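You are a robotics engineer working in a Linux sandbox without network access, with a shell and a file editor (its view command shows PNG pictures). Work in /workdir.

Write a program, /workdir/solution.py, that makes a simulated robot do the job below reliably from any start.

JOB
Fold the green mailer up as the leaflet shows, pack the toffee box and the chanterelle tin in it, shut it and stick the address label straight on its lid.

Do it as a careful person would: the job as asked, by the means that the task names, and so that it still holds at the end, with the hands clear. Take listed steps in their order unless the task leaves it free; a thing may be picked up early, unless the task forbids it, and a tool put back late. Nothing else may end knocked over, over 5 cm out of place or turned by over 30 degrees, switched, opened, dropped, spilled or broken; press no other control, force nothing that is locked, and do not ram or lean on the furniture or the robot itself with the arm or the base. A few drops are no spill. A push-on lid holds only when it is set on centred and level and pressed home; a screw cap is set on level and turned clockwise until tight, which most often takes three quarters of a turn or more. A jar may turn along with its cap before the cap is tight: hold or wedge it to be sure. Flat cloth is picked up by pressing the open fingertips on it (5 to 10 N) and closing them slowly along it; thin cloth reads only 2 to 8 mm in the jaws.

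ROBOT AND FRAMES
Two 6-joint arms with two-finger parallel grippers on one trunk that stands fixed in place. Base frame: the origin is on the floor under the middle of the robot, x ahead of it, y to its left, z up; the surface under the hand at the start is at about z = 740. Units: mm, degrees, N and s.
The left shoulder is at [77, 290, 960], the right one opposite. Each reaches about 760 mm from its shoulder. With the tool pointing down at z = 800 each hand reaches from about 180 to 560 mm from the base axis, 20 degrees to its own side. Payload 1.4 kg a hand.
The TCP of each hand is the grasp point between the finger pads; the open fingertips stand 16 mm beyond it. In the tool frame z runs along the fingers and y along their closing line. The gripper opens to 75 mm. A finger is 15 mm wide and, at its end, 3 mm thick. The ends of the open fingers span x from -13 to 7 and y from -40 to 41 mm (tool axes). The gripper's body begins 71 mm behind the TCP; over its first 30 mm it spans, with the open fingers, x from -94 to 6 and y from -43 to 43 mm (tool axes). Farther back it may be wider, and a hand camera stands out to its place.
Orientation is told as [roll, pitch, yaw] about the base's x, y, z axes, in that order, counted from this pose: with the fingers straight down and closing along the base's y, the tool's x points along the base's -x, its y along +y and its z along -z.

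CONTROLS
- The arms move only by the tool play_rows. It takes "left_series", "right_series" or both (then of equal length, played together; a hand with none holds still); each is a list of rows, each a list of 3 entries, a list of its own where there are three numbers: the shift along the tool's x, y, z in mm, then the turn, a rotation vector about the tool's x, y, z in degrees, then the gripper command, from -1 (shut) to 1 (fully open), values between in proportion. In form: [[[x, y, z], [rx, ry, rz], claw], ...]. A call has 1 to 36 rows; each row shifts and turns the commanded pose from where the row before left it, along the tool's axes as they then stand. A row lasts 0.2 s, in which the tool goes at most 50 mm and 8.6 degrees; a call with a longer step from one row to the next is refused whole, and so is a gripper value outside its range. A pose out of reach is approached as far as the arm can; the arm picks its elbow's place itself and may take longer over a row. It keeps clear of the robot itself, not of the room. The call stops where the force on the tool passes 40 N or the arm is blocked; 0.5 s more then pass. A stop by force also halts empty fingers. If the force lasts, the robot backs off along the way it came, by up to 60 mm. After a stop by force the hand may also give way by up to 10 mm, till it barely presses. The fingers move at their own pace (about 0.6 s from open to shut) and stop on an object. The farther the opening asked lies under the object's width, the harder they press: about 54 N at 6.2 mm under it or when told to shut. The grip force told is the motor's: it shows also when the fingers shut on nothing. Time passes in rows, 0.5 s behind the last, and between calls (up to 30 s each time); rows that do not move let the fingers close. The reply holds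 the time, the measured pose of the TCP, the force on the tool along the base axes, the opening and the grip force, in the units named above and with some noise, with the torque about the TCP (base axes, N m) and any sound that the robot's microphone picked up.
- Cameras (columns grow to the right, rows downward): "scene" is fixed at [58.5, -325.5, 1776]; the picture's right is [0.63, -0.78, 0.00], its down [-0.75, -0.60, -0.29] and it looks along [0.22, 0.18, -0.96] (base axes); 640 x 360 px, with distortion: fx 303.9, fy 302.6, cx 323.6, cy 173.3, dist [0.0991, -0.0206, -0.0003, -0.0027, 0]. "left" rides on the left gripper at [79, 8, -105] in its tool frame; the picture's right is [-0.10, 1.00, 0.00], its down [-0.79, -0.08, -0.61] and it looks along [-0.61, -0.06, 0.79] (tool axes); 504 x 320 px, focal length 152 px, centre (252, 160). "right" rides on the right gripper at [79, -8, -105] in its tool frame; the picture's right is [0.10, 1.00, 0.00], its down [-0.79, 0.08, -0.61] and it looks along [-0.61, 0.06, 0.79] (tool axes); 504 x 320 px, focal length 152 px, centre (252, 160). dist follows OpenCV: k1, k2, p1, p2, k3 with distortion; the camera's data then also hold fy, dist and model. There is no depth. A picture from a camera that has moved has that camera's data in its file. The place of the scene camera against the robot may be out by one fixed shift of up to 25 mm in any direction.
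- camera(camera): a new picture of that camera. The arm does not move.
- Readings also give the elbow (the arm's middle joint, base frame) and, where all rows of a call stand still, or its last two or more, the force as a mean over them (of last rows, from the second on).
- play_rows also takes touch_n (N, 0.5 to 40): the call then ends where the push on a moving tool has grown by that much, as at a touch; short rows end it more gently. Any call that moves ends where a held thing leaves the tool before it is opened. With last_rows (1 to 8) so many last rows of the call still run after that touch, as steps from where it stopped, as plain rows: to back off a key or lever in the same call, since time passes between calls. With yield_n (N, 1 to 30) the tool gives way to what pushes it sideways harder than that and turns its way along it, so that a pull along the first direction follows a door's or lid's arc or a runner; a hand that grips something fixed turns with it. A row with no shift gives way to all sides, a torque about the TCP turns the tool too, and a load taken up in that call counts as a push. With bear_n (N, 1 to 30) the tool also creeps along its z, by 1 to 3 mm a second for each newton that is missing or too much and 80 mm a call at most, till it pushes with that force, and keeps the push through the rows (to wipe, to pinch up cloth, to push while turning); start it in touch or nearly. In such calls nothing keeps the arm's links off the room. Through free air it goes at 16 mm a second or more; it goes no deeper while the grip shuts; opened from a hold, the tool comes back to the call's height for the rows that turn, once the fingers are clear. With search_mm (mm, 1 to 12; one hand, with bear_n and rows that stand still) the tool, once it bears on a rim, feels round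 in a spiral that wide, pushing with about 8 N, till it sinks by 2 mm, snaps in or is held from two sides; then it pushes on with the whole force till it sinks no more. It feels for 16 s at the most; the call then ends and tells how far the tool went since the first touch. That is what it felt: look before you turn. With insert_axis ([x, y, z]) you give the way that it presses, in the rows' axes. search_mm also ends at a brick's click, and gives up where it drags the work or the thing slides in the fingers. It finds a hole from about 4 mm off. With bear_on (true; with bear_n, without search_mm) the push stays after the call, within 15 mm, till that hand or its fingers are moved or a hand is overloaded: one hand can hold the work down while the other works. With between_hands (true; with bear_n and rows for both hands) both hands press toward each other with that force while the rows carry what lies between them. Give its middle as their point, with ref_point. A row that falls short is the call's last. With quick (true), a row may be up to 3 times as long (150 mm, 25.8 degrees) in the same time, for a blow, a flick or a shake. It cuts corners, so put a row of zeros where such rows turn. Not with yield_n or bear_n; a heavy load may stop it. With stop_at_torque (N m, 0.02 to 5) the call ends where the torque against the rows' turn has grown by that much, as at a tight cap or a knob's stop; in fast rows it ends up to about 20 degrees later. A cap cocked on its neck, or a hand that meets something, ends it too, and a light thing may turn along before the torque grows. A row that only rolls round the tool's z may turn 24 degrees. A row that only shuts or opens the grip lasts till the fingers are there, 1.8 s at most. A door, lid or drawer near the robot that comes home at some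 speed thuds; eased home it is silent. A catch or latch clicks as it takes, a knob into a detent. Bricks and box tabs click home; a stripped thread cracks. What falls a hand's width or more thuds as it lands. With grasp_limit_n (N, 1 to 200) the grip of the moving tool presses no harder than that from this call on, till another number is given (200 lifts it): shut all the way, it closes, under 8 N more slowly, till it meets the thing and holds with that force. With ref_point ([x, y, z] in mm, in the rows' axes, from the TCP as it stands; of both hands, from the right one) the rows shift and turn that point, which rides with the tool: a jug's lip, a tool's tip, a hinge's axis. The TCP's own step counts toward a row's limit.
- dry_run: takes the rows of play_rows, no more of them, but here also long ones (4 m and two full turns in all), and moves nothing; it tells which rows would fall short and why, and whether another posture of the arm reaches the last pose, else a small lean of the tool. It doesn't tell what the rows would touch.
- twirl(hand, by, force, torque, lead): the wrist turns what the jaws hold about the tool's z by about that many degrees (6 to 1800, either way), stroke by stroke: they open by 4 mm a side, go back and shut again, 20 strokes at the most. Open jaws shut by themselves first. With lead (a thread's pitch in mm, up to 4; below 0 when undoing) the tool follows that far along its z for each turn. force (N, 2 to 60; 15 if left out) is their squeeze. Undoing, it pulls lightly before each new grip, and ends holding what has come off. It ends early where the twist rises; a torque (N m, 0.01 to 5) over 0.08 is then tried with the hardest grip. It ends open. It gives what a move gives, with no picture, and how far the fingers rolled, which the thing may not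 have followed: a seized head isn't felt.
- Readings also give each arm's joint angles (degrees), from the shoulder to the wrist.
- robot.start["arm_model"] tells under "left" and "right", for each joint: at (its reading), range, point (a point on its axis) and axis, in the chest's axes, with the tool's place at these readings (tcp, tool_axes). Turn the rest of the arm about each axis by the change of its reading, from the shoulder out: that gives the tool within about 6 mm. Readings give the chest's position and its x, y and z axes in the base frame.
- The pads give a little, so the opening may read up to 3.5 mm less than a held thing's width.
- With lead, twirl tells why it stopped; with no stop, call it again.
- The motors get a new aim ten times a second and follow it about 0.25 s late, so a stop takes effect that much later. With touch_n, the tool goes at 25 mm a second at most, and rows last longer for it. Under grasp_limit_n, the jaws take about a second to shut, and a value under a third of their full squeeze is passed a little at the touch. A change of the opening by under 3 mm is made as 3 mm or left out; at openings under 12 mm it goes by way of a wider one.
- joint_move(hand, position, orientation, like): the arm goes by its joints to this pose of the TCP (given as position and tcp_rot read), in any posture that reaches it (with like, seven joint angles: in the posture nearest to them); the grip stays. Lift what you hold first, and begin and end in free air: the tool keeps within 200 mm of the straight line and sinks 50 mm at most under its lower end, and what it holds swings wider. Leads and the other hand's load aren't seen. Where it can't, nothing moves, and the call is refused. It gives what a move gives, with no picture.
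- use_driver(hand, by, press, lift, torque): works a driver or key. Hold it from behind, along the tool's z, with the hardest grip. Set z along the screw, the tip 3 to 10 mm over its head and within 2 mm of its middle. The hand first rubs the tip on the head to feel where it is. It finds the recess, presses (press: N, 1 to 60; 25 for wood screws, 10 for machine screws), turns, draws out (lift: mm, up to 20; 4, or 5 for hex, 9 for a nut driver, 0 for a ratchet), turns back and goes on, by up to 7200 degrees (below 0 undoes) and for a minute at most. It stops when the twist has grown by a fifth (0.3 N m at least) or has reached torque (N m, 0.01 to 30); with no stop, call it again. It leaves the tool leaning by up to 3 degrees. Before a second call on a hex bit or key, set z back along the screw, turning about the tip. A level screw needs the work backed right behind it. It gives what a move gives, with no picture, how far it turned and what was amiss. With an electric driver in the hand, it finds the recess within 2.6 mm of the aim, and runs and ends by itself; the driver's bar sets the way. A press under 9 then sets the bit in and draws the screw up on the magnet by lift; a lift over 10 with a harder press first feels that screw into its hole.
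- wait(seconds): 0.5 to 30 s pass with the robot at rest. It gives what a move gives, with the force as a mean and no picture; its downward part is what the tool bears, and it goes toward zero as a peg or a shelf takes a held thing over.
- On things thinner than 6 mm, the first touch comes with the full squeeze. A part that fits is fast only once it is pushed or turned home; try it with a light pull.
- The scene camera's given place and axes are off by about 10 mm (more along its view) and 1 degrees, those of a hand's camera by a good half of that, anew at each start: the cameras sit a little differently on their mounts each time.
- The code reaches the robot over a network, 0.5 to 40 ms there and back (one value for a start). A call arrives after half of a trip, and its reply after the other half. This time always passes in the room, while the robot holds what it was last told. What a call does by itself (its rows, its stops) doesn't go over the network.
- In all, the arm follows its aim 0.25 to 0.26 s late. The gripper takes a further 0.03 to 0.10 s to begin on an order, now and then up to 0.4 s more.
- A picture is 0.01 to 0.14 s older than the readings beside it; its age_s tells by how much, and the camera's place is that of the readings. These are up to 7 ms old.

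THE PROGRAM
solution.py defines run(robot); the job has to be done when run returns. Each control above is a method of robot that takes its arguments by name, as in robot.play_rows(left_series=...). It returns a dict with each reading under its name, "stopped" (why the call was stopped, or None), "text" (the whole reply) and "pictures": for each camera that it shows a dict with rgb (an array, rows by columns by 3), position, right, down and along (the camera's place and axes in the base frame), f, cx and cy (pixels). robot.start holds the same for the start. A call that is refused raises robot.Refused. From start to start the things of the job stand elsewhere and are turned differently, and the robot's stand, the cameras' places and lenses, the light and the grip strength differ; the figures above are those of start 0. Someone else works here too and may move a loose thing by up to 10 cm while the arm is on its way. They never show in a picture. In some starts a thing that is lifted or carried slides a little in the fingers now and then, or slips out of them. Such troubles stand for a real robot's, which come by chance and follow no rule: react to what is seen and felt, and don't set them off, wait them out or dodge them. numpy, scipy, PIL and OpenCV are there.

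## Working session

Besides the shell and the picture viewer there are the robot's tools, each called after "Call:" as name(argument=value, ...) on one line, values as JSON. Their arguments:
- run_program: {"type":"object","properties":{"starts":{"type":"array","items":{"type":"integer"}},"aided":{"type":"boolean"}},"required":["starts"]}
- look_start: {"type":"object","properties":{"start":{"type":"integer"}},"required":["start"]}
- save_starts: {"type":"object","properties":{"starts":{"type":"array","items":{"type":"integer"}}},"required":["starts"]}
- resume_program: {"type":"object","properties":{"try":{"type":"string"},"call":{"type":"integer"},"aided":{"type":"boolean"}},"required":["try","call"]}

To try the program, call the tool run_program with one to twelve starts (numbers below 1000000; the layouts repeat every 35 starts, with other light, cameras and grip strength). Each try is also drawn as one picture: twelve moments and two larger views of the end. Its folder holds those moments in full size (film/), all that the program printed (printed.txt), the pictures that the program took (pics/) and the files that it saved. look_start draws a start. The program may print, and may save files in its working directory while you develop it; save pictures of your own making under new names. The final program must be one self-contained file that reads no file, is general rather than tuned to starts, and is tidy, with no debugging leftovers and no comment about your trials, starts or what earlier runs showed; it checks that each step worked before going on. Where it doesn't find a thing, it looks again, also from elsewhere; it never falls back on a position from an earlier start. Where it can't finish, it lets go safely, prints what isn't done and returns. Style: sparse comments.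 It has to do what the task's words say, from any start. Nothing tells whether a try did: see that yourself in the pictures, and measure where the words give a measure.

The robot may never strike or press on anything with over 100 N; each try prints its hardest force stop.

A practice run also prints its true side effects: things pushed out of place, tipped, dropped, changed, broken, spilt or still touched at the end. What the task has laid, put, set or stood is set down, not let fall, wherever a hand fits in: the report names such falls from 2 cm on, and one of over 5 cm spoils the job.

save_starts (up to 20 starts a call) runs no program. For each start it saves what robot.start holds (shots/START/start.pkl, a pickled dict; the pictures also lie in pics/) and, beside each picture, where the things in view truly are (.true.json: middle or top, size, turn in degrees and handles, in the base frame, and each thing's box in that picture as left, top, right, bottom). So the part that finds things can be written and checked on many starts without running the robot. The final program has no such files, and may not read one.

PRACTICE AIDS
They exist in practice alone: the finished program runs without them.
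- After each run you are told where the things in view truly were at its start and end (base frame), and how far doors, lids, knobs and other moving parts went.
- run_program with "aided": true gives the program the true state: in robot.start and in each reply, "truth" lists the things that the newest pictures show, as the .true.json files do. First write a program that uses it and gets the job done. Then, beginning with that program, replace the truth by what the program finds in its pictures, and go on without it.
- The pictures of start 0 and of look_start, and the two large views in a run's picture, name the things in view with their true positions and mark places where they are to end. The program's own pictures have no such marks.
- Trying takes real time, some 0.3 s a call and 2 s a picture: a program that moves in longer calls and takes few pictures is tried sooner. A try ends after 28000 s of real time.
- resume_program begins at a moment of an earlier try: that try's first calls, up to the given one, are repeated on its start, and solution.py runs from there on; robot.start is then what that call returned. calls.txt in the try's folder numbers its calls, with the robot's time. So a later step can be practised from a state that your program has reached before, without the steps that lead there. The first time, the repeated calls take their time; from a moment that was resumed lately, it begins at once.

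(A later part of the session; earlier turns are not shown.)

```bash
cd /workdir; cat src/d_plan.py src/e_bench.py
```

```text
# ------------------------------------------------------- where to do the work

def both_sides(**angles):
    return {f"{hand} {name.replace('_', ' ')}": angle for name, angle in angles.items() for hand in ("left", "right")}


WALLS_UP = {"front": 83, "back": 90, "lid": -35, "tuck": 10, **both_sides(front_ear=0, back_ear=-35)}
EARS_IN = {**WALLS_UP, **both_sides(front_ear=85, back_ear=85)}
LOCKED = both_sides(outer=90, ridge=90, inner=90)
TRAY = {**EARS_IN, **LOCKED, "front": 90, "back": 89}
SHUT = {**TRAY, **both_sides(wing=90), "lid": 90, "tuck": 90}

Stage = namedtuple("Stage", "strokes folds headings carrier")
FACING, ACROSS = range(-45, 46, 5), range(70, 111, 5)
NUDGING = Stage([FRONT_HOLD, FRONT_NUDGE], {}, ACROSS, None)
STAGES = {
    "front wall": Stage([FRONT_HOLD, FRONT_RAISE, LEFT_PINCH], {}, ACROSS, None),
    "back wall": Stage([TUCK_HOLD, TUCK_NUDGE, BACK_HOLD, BACK_RAISE, crease_back(160)], {"front": 83}, ACROSS, LEFT_PINCH),
    "right ears": Stage([fold_ear(RIGHT, 1, -40), fold_ear(RIGHT, -1), RIGHT_PINCH], WALLS_UP, FACING, LEFT_PINCH),
    "left side": Stage([fold_ear(LEFT, 1, -40), fold_ear(LEFT, -1), level_ear(80), slip_under(LEFT),
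                        roll_wall(LEFT), SIDE_HOLD],
                       EARS_IN, FACING, RIGHT_PINCH),
    "right side": Stage([slip_under(RIGHT), roll_wall(RIGHT)],
                        {**TRAY, "right outer": 0, "right ridge": 0, "right inner": 0}, FACING, SIDE_HOLD),
    "packing": Stage([lay_in(15, 3, 60), grab_lid(-30)], TRAY, FACING, SIDE_HOLD),
    "flaps": Stage([fold_tuck(), fold_wing(LEFT), fold_wing(RIGHT)], {**TRAY, "lid": LID_WORK}, FACING, grab_lid(-30)),
    "shutting": Stage([BACKSTOP, tuck_in(0, 70), press_lid()], SHUT, FACING, fold_wing(LEFT)),
}


def labelling(yaw):
    return Stage([lay_label(yaw), BOX_HOLD, wipe(-24), wipe(24)], SHUT, FACING, None)


def stage_moves(stage):
    held = [(stage.carrier.side, stage.carrier.work[-1:] + stage.carrier.leave)] if stage.carrier else []
    return held + [(stroke.side, stroke.poses) for stroke in stage.strokes]


def placed(points, places):
    """Points of a frame on the table, for each of the frame's places (x, y, heading)."""
    return np.swapaxes(spins(places) @ points.T, 1, 2) + lifted(places[:, :2], TABLE)[:, None]


def spins(places):
    return Rotation.from_rotvec(places[:, 2:] * Z, degrees=True).as_matrix()


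def box_distance(points, low, high):
    beyond = np.maximum(low - points, points - high)
    return norm(np.maximum(beyond, 0)) + np.minimum(beyond.max(-1), 0)


def thinned(points, cell=14):
    return points[np.unique(np.round(points / cell), axis=0, return_index=True)[1]]


class Site:
    """Rates places for the mailer by the arms' reach and by the room left to all that stands around."""

    def __init__(self, arms, label, edges, blank):
        self.arms, self.label, self.edges = arms, label, edges
        # The leaflet stands at the back of the table, somewhere beyond the blank.
        self.far = max(600, card_points(blank, {})[:, 0].max() + 20, 800 - self.inland(400 * X))

    def inland(self, points):
        return -(points[..., :2] @ self.edges[:, :2].T + self.edges[:, 2]).max(-1)

    def room(self, points, feeder=True):
        rooms = [self.far - points[..., 0] + 0.25 * (points[..., 2] - TABLE), points[..., 0] - 70,
                 box_distance(points, (-200, -430, PLATFORM_BOTTOM), (PLATFORM_FRONT, 430, PLATFORM_TOP)) - 15]
        if feeder:
            local = self.label.local(points)
            rooms += [box_distance(local, (-35, -60, -200), (87, 60, 0)), box_distance(local, (-57, -38, -4), (0, 38, 4))]
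        return np.min(rooms, axis=(0, -1))

    def reach(self, moves, places):
        margins = [self.arms[side].solve(placed(np.array([p.p for p in poses]), places),
                                         spins(places)[:, None] @ np.array([p.R for p in poses]))[1].min(1)
                   for side, poses in moves]
        return np.min(margins, axis=0)

    @staticmethod
    def cloud(moves, folds):
        points = np.vstack([card_points(LOCAL, folds)] + [gripper_points(poses) for _, poses in moves])
        return thinned(points[(points[:, 2] < 125) | (points[:, 0] > 100)])

    def rate(self, moves, folds, places):
        score = 2 * np.minimum(self.reach(moves, places), 10) + np.minimum(self.inland(places) - 85, 0) / 2
        cloud = self.cloud(moves, folds)
        for part in np.array_split(np.arange(len(places)), len(places) // 100 + 1):
            score[part] += np.minimum(self.room(placed(cloud, places[part])), 20)
        return score

    def choose(self, stage, previous=None):
        moves = stage_moves(stage)
        places = grid(np.arange(350, 500, 12.0), np.arange(-200, 261, 15.0), stage.headings)
        liking = -np.abs(places - (385, -100, np.median(stage.headings))) @ (0.015, 0.012, 0.06)
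        shortlist = np.argsort(-2 * np.minimum(self.reach(moves, places), 10) - liking)[:2500]
        places, score = places[shortlist], self.rate(moves, stage.folds, places[shortlist]) + liking[shortlist]
        if stage.carrier:
            best = np.argsort(-score)[:150]
            places, carry = places[best], [(stage.carrier.side, stage.carrier.work[-1:])]
            way = [self.rate(carry, stage.folds, previous + (places - previous) * t) for t in (0.2, 0.4, 0.6, 0.8)]
            score = score[best] + np.min(way, axis=0)
        if previous is not None:
            score -= 0.02 * norm(places - previous)
        return places[score.argmax()]

    def route(self, start, goal, folds, goods=()):
        """Places from start to goal, turning about the blank's middle where there is room."""
        def middles(places, sign):
            return places + sign * (spins(places) @ (45 * X))

        rim, best = card_points(LOCAL, folds)[::2], (np.inf, None)
        spin = wrap(goal[2] - start[2])
        first, last = middles(np.array([start, goal]), 1)
        for heading in start[2] + spin, start[2] + spin - np.copysign(360, spin):
            end = vec(*last[:2], heading)
            vias = [[vec(x, y, start[2]), vec(x, y, heading)] for x, y in grid(range(320, 481, 15), range(-150, 281, 20))]
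            for via in [[], *vias]:
                path = interpolated([first, *via, end])
                points = placed(rim, middles(path, -1))
                rooms = np.min([self.room(points)] + [norm(points - good.origin).min(1) - 55 for good in goods], axis=0)
                cost = (20 * max(0, min(18, rooms[0], rooms[-1]) - rooms.min()) + np.maximum(18 - rooms, 0).mean()
                        + len(path) + 0.3 * points[..., 1].max() * (not goods) + np.maximum(150 - self.inland(path), 0).mean() / 2)
                best = min(best, (cost, middles(path, -1)), key=lambda option: option[0])
        return best[1]


# ------------------------------------------------ looking and getting about

SURVEY = [pose(*spec, gap=OPEN) for spec in (
    ((300, 140, 220), 0, 0, 0), ((290, 300, 190), -5, 0, 0), ((420, 360, 170), 0, 0, -30),
    ((470, 300, 160), 10, -15, 45), ((480, 230, 140), 25, 10, 100), ((420, 280, 130), 0, 48, 88),
    ((330, 220, 130), 5, 40, 20), ((420, 130, 140), 40, 10, 10), ((330, 170, 150), 0, 0, 45))]
WATCH = [((-70, 210, 170), 0, 10, 60), ((-110, 150, 210), 0, 0, 20), ((0, 250, 150), 0, 25, 85)]
HANGING = {LEFT: 25, RIGHT: 100}  # how far the goods and the label reach beyond the fingertips
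SLIDING = 0.4  # friction of card on the table
SLIP = 0.3  # how much farther a fingertip goes than the blank that it drags
FEEDER = block(np.linspace(-57, 87, 9), np.linspace(-60, 60, 7), [0, -25, -50])
PRESSABLE = [((-52, -78), (275, 78)), ((-52, -220), (53, 220)), ((-52, -140), (99, 140))]
PRESS_POINTS = lifted(grid(range(-30, 260, 35), range(-190, 191, 38)), 3)
FOLD_RANGES = {"front": range(0, 121, 8), "back": range(0, 121, 8), "lid": range(-56, 95, 7), "tuck": range(0, 150, 10),
               "ear": range(-70, 121, 10), "wing": range(0, 150, 10), "outer": range(0, 91, 10)}


def near(place, other, mm, deg):
    return norm(place[:2] - other[:2]) < mm and abs(wrap(place[2] - other[2])) < deg


def trails(points, places):
    """The ways of fingertips that drag the blank by these points, and how far they keep from its rim."""
    frames, local = [Frame.on_table(*place) for place in places], [points]
    for before, after in zip(frames, frames[1:]):
        local.append(local[-1] + SLIP * (local[-1] - after.local(before.world(local[-1]))))
    inside = np.max([-box_distance(np.array(local)[..., :2], *corners) for corners in PRESSABLE], axis=0)
    return np.stack([frame.world(p) for frame, p in zip(frames, local)], 1), inside.min(0)


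def good_points(name, frame):
    length, width, height = GOODS[name]
    return frame.world(block(np.linspace(-0.5, 0.5, 7) * length, np.linspace(-0.5, 0.5, 4) * width, [height]))


class Bench:
    """Knows where things are and moves the hands among them."""

    def __init__(self, robot):
        self.hands = Hands(robot)
        self.arms = {arm.side: arm for arm in self.hands.arms}
        self.mailer = self.label = self.site = None
        self.folds, self.goods = {}, {}
        self.worked = []  # folds that have been worked on since they were last seen
        self.holds = {}  # side: the stroke by which that hand holds the mailer
        self.loads = {}  # side: the poses that would put back what that hand carries
        self.handled = set()  # goods that have been picked up

    def tour(self, poses):
        views = []
        for p in poses:
            self.hands.travel({arm: BASE.put([p], arm.side) for arm in self.hands.arms})
            views += [View(self.hands, arm) for arm in self.hands.arms]
        return views

    def look(self, unsure=(), anywhere=False):
        """Measures the mailer from where the hands are. unsure: folds that may stand at any angle."""
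        views = [View(self.hands, arm) for side, arm in self.arms.items() if side not in self.holds]

        def fit(place):
            place, folds, count, share = fit_card(views, place, self.folds)
            for name in unsure:
                folds[name] = scan_fold(views, Frame.on_table(*place), {name: 0, **folds}, name, FOLD_RANGES[name.split()[-1]])
            if unsure:
                place, folds, count, share = fit_card(views, place, folds)
            return share * (count > 20), Frame.on_table(*place), folds

        best = fit(self.mailer.place)
        for start in [self.mailer.place] + [None] * anywhere:
            if best[0] < 0.8:
                other = fit(find_card(views, self.folds, start))
                best = other if other[0] > best[0] + 0.03 else best
        if best[0] > 0.6:
            self.mailer, self.folds = best[1:]
        return best[0] > 0.6

    def locate(self, *unsure):
        """Looks, and if need be looks again from elsewhere; False if the hands had to move for that."""
        unsure = [*self.worked, *unsure]
        at_once = self.look(unsure) or self.look_around(unsure)
        self.worked = []
        return at_once

    def look_around(self, unsure=()):
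        for spot in WATCH:
            for side in set(self.arms) - set(self.holds):
                self.stand_by(side, spot)
            if self.look(unsure, anywhere=True):
                return False
        raise Setback("the mailer is not to be seen as it should be")

    def obstacles(self, side):
        return np.vstack([gripper_points([self.arms[-side].now]), self.label.world(FEEDER),
                          card_points(self.mailer, self.folds), card_points(self.mailer, self.folds, rim=False),
                          *(good_points(*good) for good in self.goods.items())])

    def fly(self, side, goal):
        """Takes a hand through the air to a pose, by a way that passes everything."""
        arm, points = self.arms[side], self.obstacles(side)
        start = arm.now._replace(gap=arm.goal.gap)
        goal = goal._replace(gap=0) if side in self.loads else goal
        below = HANGING[side] * (side in self.loads)

        def room(p):
            corners = gripper_points([p])
            return min(clearance(p, points), corners[:, 2].min() - TABLE, self.site.room(corners, feeder=False) + 10)

        def raised(p, height, back=0):
            p = shifted(p, -back * p.R[:, 2])
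            return arm.eased([shifted(p, Z * max(0, TABLE + height - p.p[2]))])[0]

        aside = self.watch_pose(side, WATCH[0])._replace(gap=start.gap)
        ways = [[goal]] + [[raised(start, height, back), *via, raised(goal, height, back), goal]
                           for via in ([], [aside]) for back in (0, 70) for height in (110, 170, 260)]
        needed, rated = min(20 + below, room(start), room(goal)) - 4, []
        for way in ways:
            rated.append(min(map(room, arm.sweep([start, *way]))))
            if rated[-1] >= needed:
                break
        if arm.margin([goal]) < 0 or not self.hands.travel({arm: ways[np.argmax(rated)]}):
            raise Setback(f"the {arm.name} hand did not get to its place")

    def watch_pose(self, side, spot, beyond=20):
        (dx, dy, z), *angles = spot
        x, y, _ = self.mailer.origin
        at = np.clip(x + dx, 270, 430), max(side * y + dy, beyond), z
        return self.arms[side].eased(BASE.put([pose(at, *angles, gap=OPEN)], side))[0]

    def stand_by(self, side, spot=WATCH[0]):
        self.fly(side, self.watch_pose(side, spot))

    def make_way(self, side, points):
        """Takes a hand aside if it is idle and near these points."""
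        hand = gripper_points([self.arms[side].now])
        if side not in {*self.holds, *self.loads} and cKDTree(points[:, :2]).query(hand[:, :2])[0].min() < 55:
            self.fly(side, self.watch_pose(side, WATCH[0], max(20, (side * points[:, 1]).max() + 160)))

    def approach(self, stroke):
        """Hovers for a stroke till the mailer is seen from there where it was expected."""
        poor_view = False
        for _ in range(4):
            expected = self.mailer.place
            self.make_way(-stroke.side, gripper_points(self.mailer.put(stroke.poses)))
            self.fly(stroke.side, self.mailer.put(stroke.hover)[0])
            if not self.look() and not poor_view:
                self.look_around()
                poor_view = near(self.mailer.place, expected, 20, 8)
            elif near(self.mailer.place, expected, 20, 8):
                return
        raise Setback("the mailer does not stay in place")

    def play(self, stroke, *parts, frame=None):
        arm = self.arms[stroke.side]
        if not self.hands.go(arm, (frame or self.mailer).put(sum(parts, [])), stroke.step):
            raise Setback(f"the {arm.name} hand was stopped")

    def drive(self, stroke, most, holder=None):
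        arm = self.arms[stroke.side]
        if not self.hands.drive(arm, self.mailer.put(stroke.work), stroke.step, most, holder):
            raise Setback(f"the {arm.name} hand was stopped")

    def perform(self, stroke, seconds):
        self.approach(stroke)
        self.play(stroke, stroke.hover, stroke.enter, stroke.work)
        self.hands.wait(seconds)
        self.play(stroke, stroke.leave)

    def hold(self, stroke, thickness=None):
        if self.holds.get(stroke.side) is stroke:
            return
        self.release(stroke.side)
        self.approach(stroke)
        self.play(stroke, stroke.hover, stroke.enter, stroke.work)
        self.holds[stroke.side] = stroke
        if thickness and not thickness[0] < self.arms[stroke.side].gap < thickness[1]:
            raise Setback("the jaws missed the card")

    def release(self, side):
        if side in self.holds:
            stroke = self.holds.pop(side)
            self.play(stroke, stroke.leave)

    def carry(self, side, place):
        """Slides the mailer over the table in the hand that pinches it."""
        if near(self.mailer.place, place, 8, 3):
            return
        held, start = self.holds[side].work[-1], self.mailer.place
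        way = interpolated([start, vec(*place[:2], start[2] + wrap(place[2] - start[2]))], (15, 15, 5))
        poses = [Frame.on_table(*p).put([held._replace(force=-3 * Z)])[0] for p in way[1:]]
        card = placed(card_points(LOCAL, self.folds), way).reshape(-1, 3)
        self.make_way(-side, np.vstack([gripper_points(poses), card[card[:, 2] > self.arms[-side].now.p[2] - 30]]))
        self.mailer = Frame.on_table(*place)
        if not self.hands.go(self.arms[side], poses + self.mailer.put([held])):
            self.mailer = Frame.on_table(*way[np.argmin(norm([p.p - self.arms[side].now.p for p in poses]))])
            raise Setback("the mailer could not be moved on")

    def on_blank(self, side, way, height=0, down=0):
        """A fingertip along a way over the blank; leaning, it presses softly."""
        tips = (way + (height - TABLE) * Z) * (1, side, 1)
        steps = np.diff(tips, axis=0, prepend=tips[:1])
        poses = [pose(p, np.interp(p[0], [220, 360], [-25, 5]), 35, force=down * (SLIDING * step / (norm(step) + 1) - Z))
                 for p, step in zip(tips, steps)]
        return [self.arms[side].eased([p])[0] for p in BASE.put(poses, side)]

    def press_points(self, leg):
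        """The best two points to drag the blank by along this leg, and how well they will do."""
        def rate(side, way):
            poses = self.on_blank(side, way)
            return min(2 * self.arms[side].margin(poses), self.site.room(gripper_points(poses)),
                       self.site.inland(way).min() - 25, 15)

        ways, inside = trails(PRESS_POINTS, leg)
        usable = inside > min(14, np.sort(inside)[-8])
        points, ways = PRESS_POINTS[usable], ways[usable][:, np.linspace(0, len(leg) - 1, 4).astype(int)]
        left, right = (np.minimum([rate(side, way) for way in ways], inside[usable] - 8) for side in (LEFT, RIGHT))
        abreast, apart = (ways[:, None] - ways)[..., 1].min(2), norm(points[:, None] - points)
        score = np.minimum(np.minimum.outer(left, right), np.minimum(abreast - 100, (apart - 170) / 4)) + apart / 100
        return score.max(), points[list(np.unravel_index(score.argmax(), score.shape))]

    def drag(self, place):
        """Slides the flat blank under two fingertips, leg by leg."""
        def tips(side, part, *how):
            return self.on_blank(side, ways[side][part], *how)

        def together(step, *parts):
            paths = {arm: sum((tips(side, *part) for part in parts), []) for side, arm in self.arms.items()}
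            if not self.hands.go_both(paths, step):
                raise Setback("the blank could not be moved")

        first, whole, last = slice(1), slice(None), slice(-1, None)
        for done in range(9):
            if near(self.mailer.place, place, 14 + 2 * done, 5 + done / 2):
                return
            route = self.site.route(self.mailer.place, place, self.folds, self.goods.values())
            spun = np.abs(route[:, 2] - route[0, 2])
            legs = [route[spun <= most] for most in (90, 70, 50, 25)]
            options = [(*self.press_points(leg), leg) for leg in {len(leg): leg for leg in legs}.values()]
            _, points, leg = max(options, key=lambda option: min(option[0], 8) + abs(option[2][-1, 2] - route[0, 2]) / 20)
            ways = dict(zip((LEFT, RIGHT), trails(points, leg)[0]))
            for side in sorted(self.arms, key=lambda side: side * (self.arms[side].now.p - ways[side][0])[1]):
                self.fly(side, tips(side, first, 70)[0])
            if not (self.locate() and near(self.mailer.place, leg[0], 15, 6)):
                continue
            leg[0] += (*(self.mailer.place - leg[0])[:2], wrap(self.mailer.heading - leg[0, 2]))
            ways = dict(zip((LEFT, RIGHT), trails(points, leg)[0]))
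            together(8, (first, 12), (first, 0), (first, 0, 8))
            self.mailer = Frame.on_table(*leg[len(leg) // 2])
            together(15, (whole, 0, 8))
            self.mailer = Frame.on_table(*leg[-1])
            together(12, (last, 0, 4), (last, 0), (last, 8), (last, 70))
            self.locate()
        raise Setback("the blank does not get to its place")

    def shove(self, place):
        """Slides the shut box between two fingertips."""
        def tips(side, places, *how):
            return [self.arms[side].eased(Frame.on_table(*p).put([beside_box(*how)], side))[0] for p in places]

        def together(*legs):
            paths = {arm: sum((tips(side, *leg) for leg in legs), []) for side, arm in self.arms.items()}
            if not self.hands.go_both(paths, 10):
                raise Setback("the box could not be moved")

        for side in self.arms:
            self.fly(side, tips(side, [self.mailer.place], 25, 110)[0])
        self.locate()
        way = interpolated([self.mailer.place, place], (15, 15, 5))
        together((way[:1], 25, 110), (way[:1], 15, 25), (way[:1], 0, 25, 2), (way, 0, 25, 5))
        together((way[-1:], 0, 25), (way[-1:], 15, 25), (way[-1:], 25, 110))
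        self.mailer = Frame.on_table(*place)
        self.locate()

    def withdraw(self):
        """Lets go of the mailer, puts back what is carried and takes both hands clear."""
        for side, arm in self.arms.items():
            if side in self.loads:
                continue
            here = arm.now._replace(gap=min(arm.gap + 25, OPEN) if arm.gap > 1 else 0)
            self.hands.go(arm, [here], grasp_limit_n=200)
            self.hands.go(arm, arm.eased([shifted(here, 15 * Z - 60 * here.R[:, 2])]))
        self.holds = {}
        for side, poses in list(self.loads.items()):
            self.fly(side, poses[0])
            self.hands.go(self.arms[side], poses, 10)
            del self.loads[side]
        for side in self.arms:
            self.stand_by(side)
```

```bash
cd /workdir; cat src/f_job.py
```

```text
# ----------------------------------------------------------------- the job

ATTEMPTS = 5
HAND = {LEFT: "left", RIGHT: "right"}
ONE_PLY, TWO_PLY, WING_PLY = (0.8, 6), (5, 14), 2.6
SPOTS = lifted(grid(np.arange(180, 620, 15), np.arange(60, 780, 15)), TABLE)


def expect(condition, trouble):
    if not condition:
        raise Setback(trouble)


class Job(Bench):
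    crease_depth = 162

    def steps(self):
        return [("find the mailer, the goods and the label", self.survey),
                ("make room for folding", self.make_room),
                ("raise the front wall", self.raise_front),
                ("raise the back wall", self.raise_back),
                ("fold the right ears in", lambda: self.fold_ears(RIGHT)),
                ("fold the left ears in", lambda: self.fold_ears(LEFT)),
                ("fold the left side wall", lambda: self.fold_side(LEFT)),
                ("fold the right side wall", lambda: self.fold_side(RIGHT)),
                *((f"pack the {name}", lambda name=name: self.pack(name)) for name in GOODS),
                ("fold the lid's flaps", self.fold_flaps),
                ("shut the lid", self.shut),
                ("stick the label on", self.stick_label),
                ("rub the label down", self.rub_label)]

    def attempt(self, step):
        for again in range(ATTEMPTS):
            try:
                if again and self.site:
                    self.withdraw()
                    self.locate()
                step()
                return True
            except Setback as trouble:
                print(f"Setback: {trouble}.")
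        return False

    def survey(self):
        views = self.tour(SURVEY)
        place, share = calibrate(self.hands.arms, views, find_card(views[:4], {}))
        expect(share > 0.7, "the flat mailer was not found")
        self.mailer = Frame.on_table(*place)
        self.label = find_label(views[1:8:2]) or find_label(views[1::2])
        self.goods = {name: find_good(views, name) for name in GOODS}
        expect(self.label and all(self.goods.values()), "the label or one of the goods was not found")
        site = Site(self.arms, self.label, table_edges(views), self.mailer)
        self.places, place = {}, None
        for name, stage in STAGES.items():
            self.places[name] = place = site.choose(stage, place)
        self.places["nudging"] = site.choose(NUDGING, self.places["front wall"])
        self.site = site

    # The goods

    def see_good(self, name):
        """Finds one of the goods anew with the left hand's camera."""
        arm = self.arms[LEFT]
        found = find_good([View(self.hands, arm)], name)
        for spot in [] if found else [self.above(self.goods[name].origin - 60 * X, 170), *BASE.put(SURVEY[1:5])]:
            self.fly(LEFT, spot)
            found = find_good([View(self.hands, arm)], name)
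            if found:
                break
        expect(found, f"the {name} is not to be seen")
        moved = norm(found.origin - self.goods[name].origin)
        self.goods[name] = found
        return moved < 20

    def above(self, point, height, down=0):
        return self.arms[LEFT].eased(BASE.put([pose((*point[:2], height), force=(0, 0, -down))]))[0]

    def grasp(self, name):
        """The frame and tilt to take one of the goods by, or None if it lies out of reach."""
        arm, box, options = self.arms[LEFT], Frame.on_table(*self.places["packing"]), []
        around = np.vstack([good_points(*good) for good in self.goods.items() if good[0] != name] + [BASE.origin])
        for frame in (self.goods[name].sub(deg=deg) for deg in (90, -90)):
            for tilt in range(0, 41, 5):
                poses = frame.put(pick_up(tilt, OPEN).poses)
                margin = min(arm.margin(poses + box.put(lay_in(tilt, 3, OPEN).poses)),
                             self.site.room(gripper_points(poses)), *(clearance(p, around) for p in poses))
                options.append((min(margin, 12) - abs(tilt - 15) / 20, frame, tilt))
        score, *best = max(options, key=lambda option: option[0])
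        return best if score > 3 else None

    def parking(self, name, busy):
        """The best spot to slide one of the goods to, and how bad it is."""
        here, spots = self.goods[name].origin, SPOTS[:, :2]
        others = [good_points(*good) for good in self.goods.items() if good[0] != name]
        in_way = cKDTree(np.vstack(others + [card_points(self.mailer, self.folds)])[:, :2])
        ways = here[:2] + (spots - here[:2]) * np.linspace(0, 1, 12)[:, None, None]
        passing = in_way.query(ways)[0]
        reach = norm(spots - self.arms[LEFT].base[:2])
        lack = [100 - busy.query(spots)[0], 5 * (60 - self.site.inland(spots)), 90 - passing[-1],
                (min(60, passing[0, 0]) - passing.min(0)) / 2, reach - 420, 250 - reach]
        cost = 10 * np.maximum(lack, 0).sum(0) + norm(spots - here[:2])
        return cost.min(), SPOTS[cost.argmin()]

    def slide(self, name, spot):
        arm, height = self.arms[LEFT], GOODS[name][2]
        self.make_way(RIGHT, gripper_points([self.above(p, height) for p in (self.goods[name].origin, spot)]))
        self.fly(LEFT, self.above(self.goods[name].origin, 95))
        if self.see_good(name):
            way = np.linspace(self.goods[name].origin, spot, 8)
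            self.hands.go(arm, [self.above(way[0], height + 15), self.above(way[0], height, 12)], 8)
            self.hands.go(arm, [self.above(p, height, 12) for p in way], 12)
            self.hands.go(arm, [self.above(spot, height, 5), self.above(spot, height), self.above(spot, height + 10),
                                self.above(spot, 110)])
            self.goods[name] = Frame(spot, self.goods[name].R)
            self.see_good(name)

    def arrange(self, points):
        """Slides the goods clear of these points and to where they can be taken."""
        busy = cKDTree(points[:, :2])
        for _ in range(6):
            moves = [(*self.parking(name, busy), name) for name, frame in self.goods.items()
                     if busy.query(good_points(name, frame)[:, :2])[0].min() < 28 or not self.grasp(name)]
            if not moves:
                return
            _, spot, name = min(moves, key=lambda move: move[0])
            if norm(spot - self.goods[name].origin) < 20:
                return
            self.slide(name, spot)

    def make_room(self):
        route = self.site.route(self.mailer.place, self.places["nudging"], {})
        points = [placed(card_points(LOCAL, {}), route).reshape(-1, 3)]
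        for name in list(STAGES)[:6]:
            cloud = self.site.cloud(stage_moves(STAGES[name]), STAGES[name].folds)
            points.append(placed(cloud[cloud[:, 2] < 35], self.places[name][None])[0])
        self.arrange(thinned(np.vstack(points)))

    def take_good(self, name):
        """Grips one of the goods and lifts it; gives the hand's tilt."""
        arm, width = self.arms[LEFT], GOODS[name][1]
        for _ in range(4):
            if not self.grasp(name):
                self.arrange(card_points(self.mailer, self.folds))
            expect(self.grasp(name), f"the {name} is out of reach")
            frame, tilt = self.grasp(name)
            hover = frame.put(pick_up(tilt, OPEN).hover)
            self.make_way(RIGHT, gripper_points(hover))
            self.fly(LEFT, hover[0])
            if self.see_good(name) and self.grasp(name) and abs(wrap(self.grasp(name)[0].heading - frame.heading)) < 25:
                break
        else:
            raise Setback(f"the {name} does not stay in place")
        frame, pick = self.grasp(name)[0], pick_up(tilt, OPEN)
        self.play(pick, pick.hover, pick.enter, frame=frame)
        self.hands.grip(arm, 0, grasp_limit_n=20)
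        self.hands.wait(1)
        expect(abs(arm.gap - width + 1.5) < 5, f"the jaws missed the {name}")
        self.loads[LEFT] = frame.put(pick.leave + pick.work + pick.enter[::-1] + pick.hover)
        self.handled.add(name)
        self.play(pick, pick.leave, frame=frame)
        return tilt

    def in_box(self, name):
        length, width, _ = GOODS[name]
        self.fly(LEFT, self.mailer.put([pose((-5, 0, 100), 0, 15, 90, width + 10)])[0])
        view = View(self.hands, self.arms[LEFT])
        inside = self.mailer.world(block(np.arange(-48, 49, 4), np.arange(-80, 81, 4), [30]))
        return 16 * view.sample(coloured(view, name), view.pixels(inside), 0).sum() > 0.12 * length * width

    def pack(self, name):
        arm, width = self.arms[LEFT], GOODS[name][1]
        height = 3 + sum(size[2] for other, size in GOODS.items() if other not in self.goods)

        def check_grip():
            if arm.gap < width - 8:
                del self.loads[LEFT]
                raise Setback(f"the {name} slipped out")

        if LEFT in self.holds or not near(self.mailer.place, self.places["packing"], 25, 8):
            self.take_to("packing", TWO_PLY)
            self.release(LEFT)
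        if not (name in self.handled and self.in_box(name)):
            lay = lay_in(self.take_good(name), height, width + 10)
            check_grip()
            self.approach(lay)
            check_grip()
            self.play(lay, lay.hover, lay.enter)
            check_grip()
            self.play(lay, lay.work)
            del self.loads[LEFT]
            self.hands.grip(arm, width + 10, grasp_limit_n=200)
            self.play(lay, lay.leave)
            expect(self.in_box(name), f"the {name} does not lie in the box")
        del self.goods[name]

    # The mailer

    def take_to(self, stage, thickness):
        carrier = STAGES[stage].carrier
        self.release(-carrier.side)
        self.hold(carrier, thickness)
        self.folds["front"] = 90
        self.carry(carrier.side, self.places[stage])

    def lift_flap(self, stroke):
        """Feels for the table beside a flap, then nudges it till the fingertip stays on its edge all the way up."""
        arm, offset = self.arms[stroke.side], 0
        for _ in range(4):
            self.approach(stroke)
            self.play(stroke, stroke.hover, stroke.enter, frame=self.mailer.sub(offset * Z))
            offset = np.clip(arm.now.p[2] - TABLE + 0.5, -12, 5)
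            self.play(stroke, stroke.work, frame=self.mailer.sub(offset * Z))
            if abs(self.mailer.local(arm.now.p)[0]) > abs(stroke.work[-1].p[0]) - 7:
                self.hands.wait(3)
                return self.play(stroke, stroke.leave)
            self.play(stroke, stroke.hover)
        raise Setback("the flap does not come up from the table")

    def raise_front(self):
        if self.folds.get("front", 0) > 75:
            return
        if self.folds.get("front", 0) < 15:
            self.drag(self.places["nudging"])
            self.hold(FRONT_HOLD)
            self.lift_flap(FRONT_NUDGE)
            self.folds["front"] = 8
        if not near(self.places["nudging"], self.places["front wall"], 8, 3):
            self.release(LEFT)
            self.drag(self.places["front wall"])
        self.hold(FRONT_HOLD)
        self.worked = ["front"]
        self.perform(FRONT_RAISE, 8)
        self.folds["front"] = WALLS_UP["front"]
        self.release(LEFT)
        self.stand_by(LEFT)
        self.locate()
        expect(self.folds["front"] > 75, "the front wall did not stay up")

    def raise_back(self):
        if not near(self.mailer.place, self.places["back wall"], 25, 8):
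            self.take_to("back wall", ONE_PLY)
            self.release(LEFT)
        self.worked = ["back", "lid", "left back ear", "right back ear"]
        if self.folds.get("back", 0) < 25:
            self.hold(TUCK_HOLD)
            self.lift_flap(TUCK_NUDGE)
            self.folds["tuck"] = 8
        self.hold(BACK_HOLD)
        self.approach(BACK_RAISE)
        self.play(BACK_RAISE, BACK_RAISE.poses)
        self.folds = {**WALLS_UP, "front": self.folds["front"]}
        crease = crease_back(self.crease_depth)
        self.drive(crease, 10)
        self.hands.wait(10)
        self.play(crease, crease.leave)
        self.release(RIGHT)
        self.stand_by(RIGHT)
        self.locate()
        self.crease_depth += np.clip(1.5 * (92 - self.folds["back"]), 0, 10) * (self.folds["back"] > 70)
        expect(self.folds["back"] > 86, "the back wall did not stay upright")

    def fold_ears(self, side):
        self.take_to("right ears" if side == RIGHT else "left side", ONE_PLY)
        for end, name in ((1, f"{HAND[side]} back ear"), (-1, f"{HAND[side]} front ear")):
            for _ in range(3):
                if self.folds[name] < 60:
                    self.worked = [name]
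                    self.perform(fold_ear(side, end, min(self.folds[name], WALLS_UP[name])), 6)
                    self.folds[name] = EARS_IN[name]
                    self.locate()
            expect(self.folds[name] > 60, f"the {name} did not stay in")

    def roll_side(self, side):
        """Rolls a side wall in and leaves it pinched."""
        arm, holder = self.arms[side], self.arms[-side]
        under, roll = slip_under(side), roll_wall(side)
        if self.folds["back"] < 88 and side == LEFT:
            self.perform(level_ear(self.folds["back"]), 2)
            self.folds["back"] = TRAY["back"]
        self.approach(under)
        held, grip, edge = holder.goal, self.mailer.origin - holder.now.p, self.mailer.world((0, -side * HALF_WIDTH, 0))

        def hold(p):
            self.hands.go(holder, [p], 5)
            self.mailer = Frame.on_table(*(holder.now.p + grip)[:2], self.mailer.heading)

        tip = turn(self.mailer.R[:, 0], side * 5)
        hold(Pose(edge + tip @ (held.p - edge), tip @ held.R, 0, 2 * Z))
        self.play(under, under.hover, under.enter)
        hold(held)
        self.hands.heard = ""
        self.play(roll, roll.enter)
        self.worked = [f"{HAND[side]} outer"]
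        if not self.hands.go(arm, self.mailer.put(roll.work), 2):  # the tabs' snap can stop the hands
            self.play(roll, roll.work[-1:])
        self.holds[side] = roll
        self.hands.wait(1)
        for height in 11, 22:
            if arm.gap > TWO_PLY[1]:
                self.hands.go(arm, self.mailer.put([astride(height, 32, 0, 42), astride(height, 0, 0, 42)], side), 3)
                self.hands.wait(1)
        hold(held)
        expect(TWO_PLY[0] < arm.gap < TWO_PLY[1], "the side wall did not roll in")
        self.folds.update({name: TRAY[name] for name in TRAY if name.startswith((HAND[side], "front", "back"))})

    def fold_side(self, side):
        self.take_to(f"{HAND[side]} side", ONE_PLY if side == LEFT else TWO_PLY)
        if f"{HAND[side]} inner" in self.folds:
            self.hold(pinch_side(side), TWO_PLY)
        else:
            self.roll_side(side)
        for gap, push in (9.2, 14), (9.7, 16), (8.7, 18), (9.2, 20):
            if "click" not in self.hands.heard:
                self.seat_tabs(side, gap, push)
        self.release(side)
        expect("click" in self.hands.heard, "the wall's tabs did not click home")

    def seat_tabs(self, side, gap, push):
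        """The jaws, barely pinching, keep the tabs over their slots while the palm presses them in."""
        def go(step, *specs):
            self.hands.go(self.arms[side], self.mailer.put([astride(*spec) for spec in specs], side), step)
            self.hands.wait(1)

        go(4, (20, 14))
        go(4, (20, gap))
        go(1.5, (9, gap, push))
        go(3, (9, 14, push), (20, 14))

    @property
    def lid_angle(self):
        return self.folds["back"] - 90 + self.folds["lid"]

    def crease_wing(self, side):
        """Folds a wing flat onto the lid and keeps hold of both."""
        stroke = fold_wing(side)
        for _ in range(3):
            self.release(side)
            self.approach(stroke)
            self.play(stroke, stroke.hover, stroke.enter)
            self.drive(stroke, 3, self.arms[-side])
            self.holds[side] = stroke
            if self.arms[side].gap > WING_PLY:
                self.folds[f"{HAND[side]} wing"] = 170
                return self.hands.wait(3)
        raise Setback(f"the {HAND[side]} wing did not fold")

    def fold_flaps(self):
        self.stand_by(LEFT)
        self.locate("lid")
        grab = grab_lid(max(self.lid_angle, -25))
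        if self.arms[RIGHT].margin(self.mailer.put(grab.poses)) < 5:
            self.take_to("packing", TWO_PLY)
            self.release(LEFT)
        self.worked = ["tuck", "left wing", "right wing"]
        self.hold(grab, ONE_PLY)
        self.folds["lid"] = LID_WORK
        self.carry(RIGHT, self.places["flaps"])
        if self.folds["tuck"] < 55:
            self.perform(fold_tuck(), 6)
            self.folds["tuck"] = 75
        for side in LEFT, RIGHT:
            self.crease_wing(side)
        self.release(RIGHT)
        self.folds["right wing"] = 100
        self.carry(LEFT, self.places["shutting"])
        self.release(LEFT)
        self.folds.update({"left wing": 100, "lid": -5})
        self.stand_by(LEFT)
        self.locate("lid")
        expect(min(self.folds["left wing"], self.folds["right wing"]) > 70 and self.folds["tuck"] > 50, "a flap did not stay folded")

    def place_box(self, stage):
        """Shoves the box to a better place for this stage, if it stands badly."""
        moves = stage_moves(stage._replace(carrier=None))
        for _ in range(3):
            here = self.site.rate(moves, stage.folds, self.mailer.place[None])[0]
            if here > 30:
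                return
            place = self.site.choose(stage._replace(carrier=None), self.mailer.place)
            if self.site.rate(moves, stage.folds, place[None])[0] < here + 8:
                return
            self.release(LEFT)
            self.shove(place)

    def see_lid(self):
        self.locate("lid", "tuck")

    def shut(self):
        self.see_lid()
        self.place_box(STAGES["shutting"])
        press = press_lid()
        if self.lid_angle < 68:
            self.hold(BACKSTOP)
            self.approach(tuck_in(self.lid_angle, 70))
            tuck = tuck_in(self.lid_angle, 70)
            self.play(tuck, tuck.hover, tuck.enter)
            self.drive(tuck, 5)
        else:
            self.approach(press)
            self.play(press, press.hover, press.enter)
        self.play(press, press.work)
        self.release(LEFT)
        self.hands.wait(12)
        self.play(press, press.leave)
        self.folds = dict(SHUT)
        for side in self.arms:
            self.stand_by(side)
        self.see_lid()
        expect(self.lid_angle > 82 and self.folds["tuck"] > 75, "the lid did not stay shut")
        self.folds = dict(SHUT)

    # The label

    def see_label(self):
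        """Finds the label anew with the right hand's camera."""
        found = find_label([View(self.hands, self.arms[RIGHT])])
        for spot in [] if found else BASE.put(SURVEY[1:5], RIGHT):
            self.fly(RIGHT, spot)
            found = find_label([View(self.hands, self.arms[RIGHT])])
            if found:
                break
        expect(found, "the label is not to be seen on its feeder")
        stayed = near(found.place, self.label.place, 15, 8)
        self.label = self.site.label = found
        return stayed

    def peeling(self):
        """The pitch and yaw of the hand that best reach the label."""
        def rate(way):
            poses = self.label.put(peel(*way).poses)
            margin = min(self.arms[RIGHT].margin(poses[:-1]), self.site.room(gripper_points(poses), feeder=False))
            return min(margin, 10) - abs(way[0] - 25) / 10 + way[1] / 60
        return max(((pitch, yaw) for pitch in range(0, 46, 5) for yaw in (90, -90)), key=rate)

    def take_label(self):
        """Peels the label off its feeder while the left hand holds the box; gives the yaw of the grip."""
        arm = self.arms[RIGHT]
        for _ in range(4):
            pitch, yaw = self.peeling()
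            self.place_box(labelling(yaw))
            self.hold(BOX_HOLD)
            stroke = peel(pitch, yaw)
            self.fly(RIGHT, self.label.put(stroke.hover)[0])
            if self.see_label():
                break
        self.play(stroke, stroke.hover, stroke.enter, stroke.work, frame=self.label)
        self.hands.wait(1)
        self.hands.go(arm, self.label.put(stroke.leave[:2]) + arm.eased(self.label.put(stroke.leave[2:])), 8)
        expect(View(self.hands, arm).whiteness(self.label) < 0.5, "the label stayed on its feeder")
        self.loads[RIGHT] = self.label.sub(-LABEL_PLACE).put(lay_label(yaw).poses)
        return yaw

    def stick_label(self):
        lay = lay_label(self.take_label())
        expect(self.hands.travel({self.arms[RIGHT]: self.mailer.put(lay.hover)}), "the label could not be carried over")
        self.look()
        self.play(lay, lay.hover, lay.enter)
        del self.loads[RIGHT]
        self.play(lay, lay.work)
        self.play(lay, lay.leave)

    def rub_label(self):
        self.stand_by(RIGHT)
        self.locate()
        expect(View(self.hands, self.arms[RIGHT]).whiteness(self.mailer.sub(LABEL_PLACE)) > 0.5, "the label is not on the lid")
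        self.release(LEFT)
        self.fly(LEFT, self.mailer.put(wipe(0).hover)[0])
        for stroke in wipe(0), wipe(-24), wipe(24):
            self.play(stroke, stroke.poses)
        self.stand_by(LEFT)
        self.see_lid()
        expect(self.lid_angle > 82, "the lid has come open")


def run(robot):
    job = Job(robot)
    steps = job.steps()
    while steps and job.attempt(steps[0][1]):
        steps.pop(0)
    if job.site:
        job.attempt(job.withdraw)
    print("Not done: " + "; ".join(what for what, _ in steps) + "." if steps else "Done.")
```

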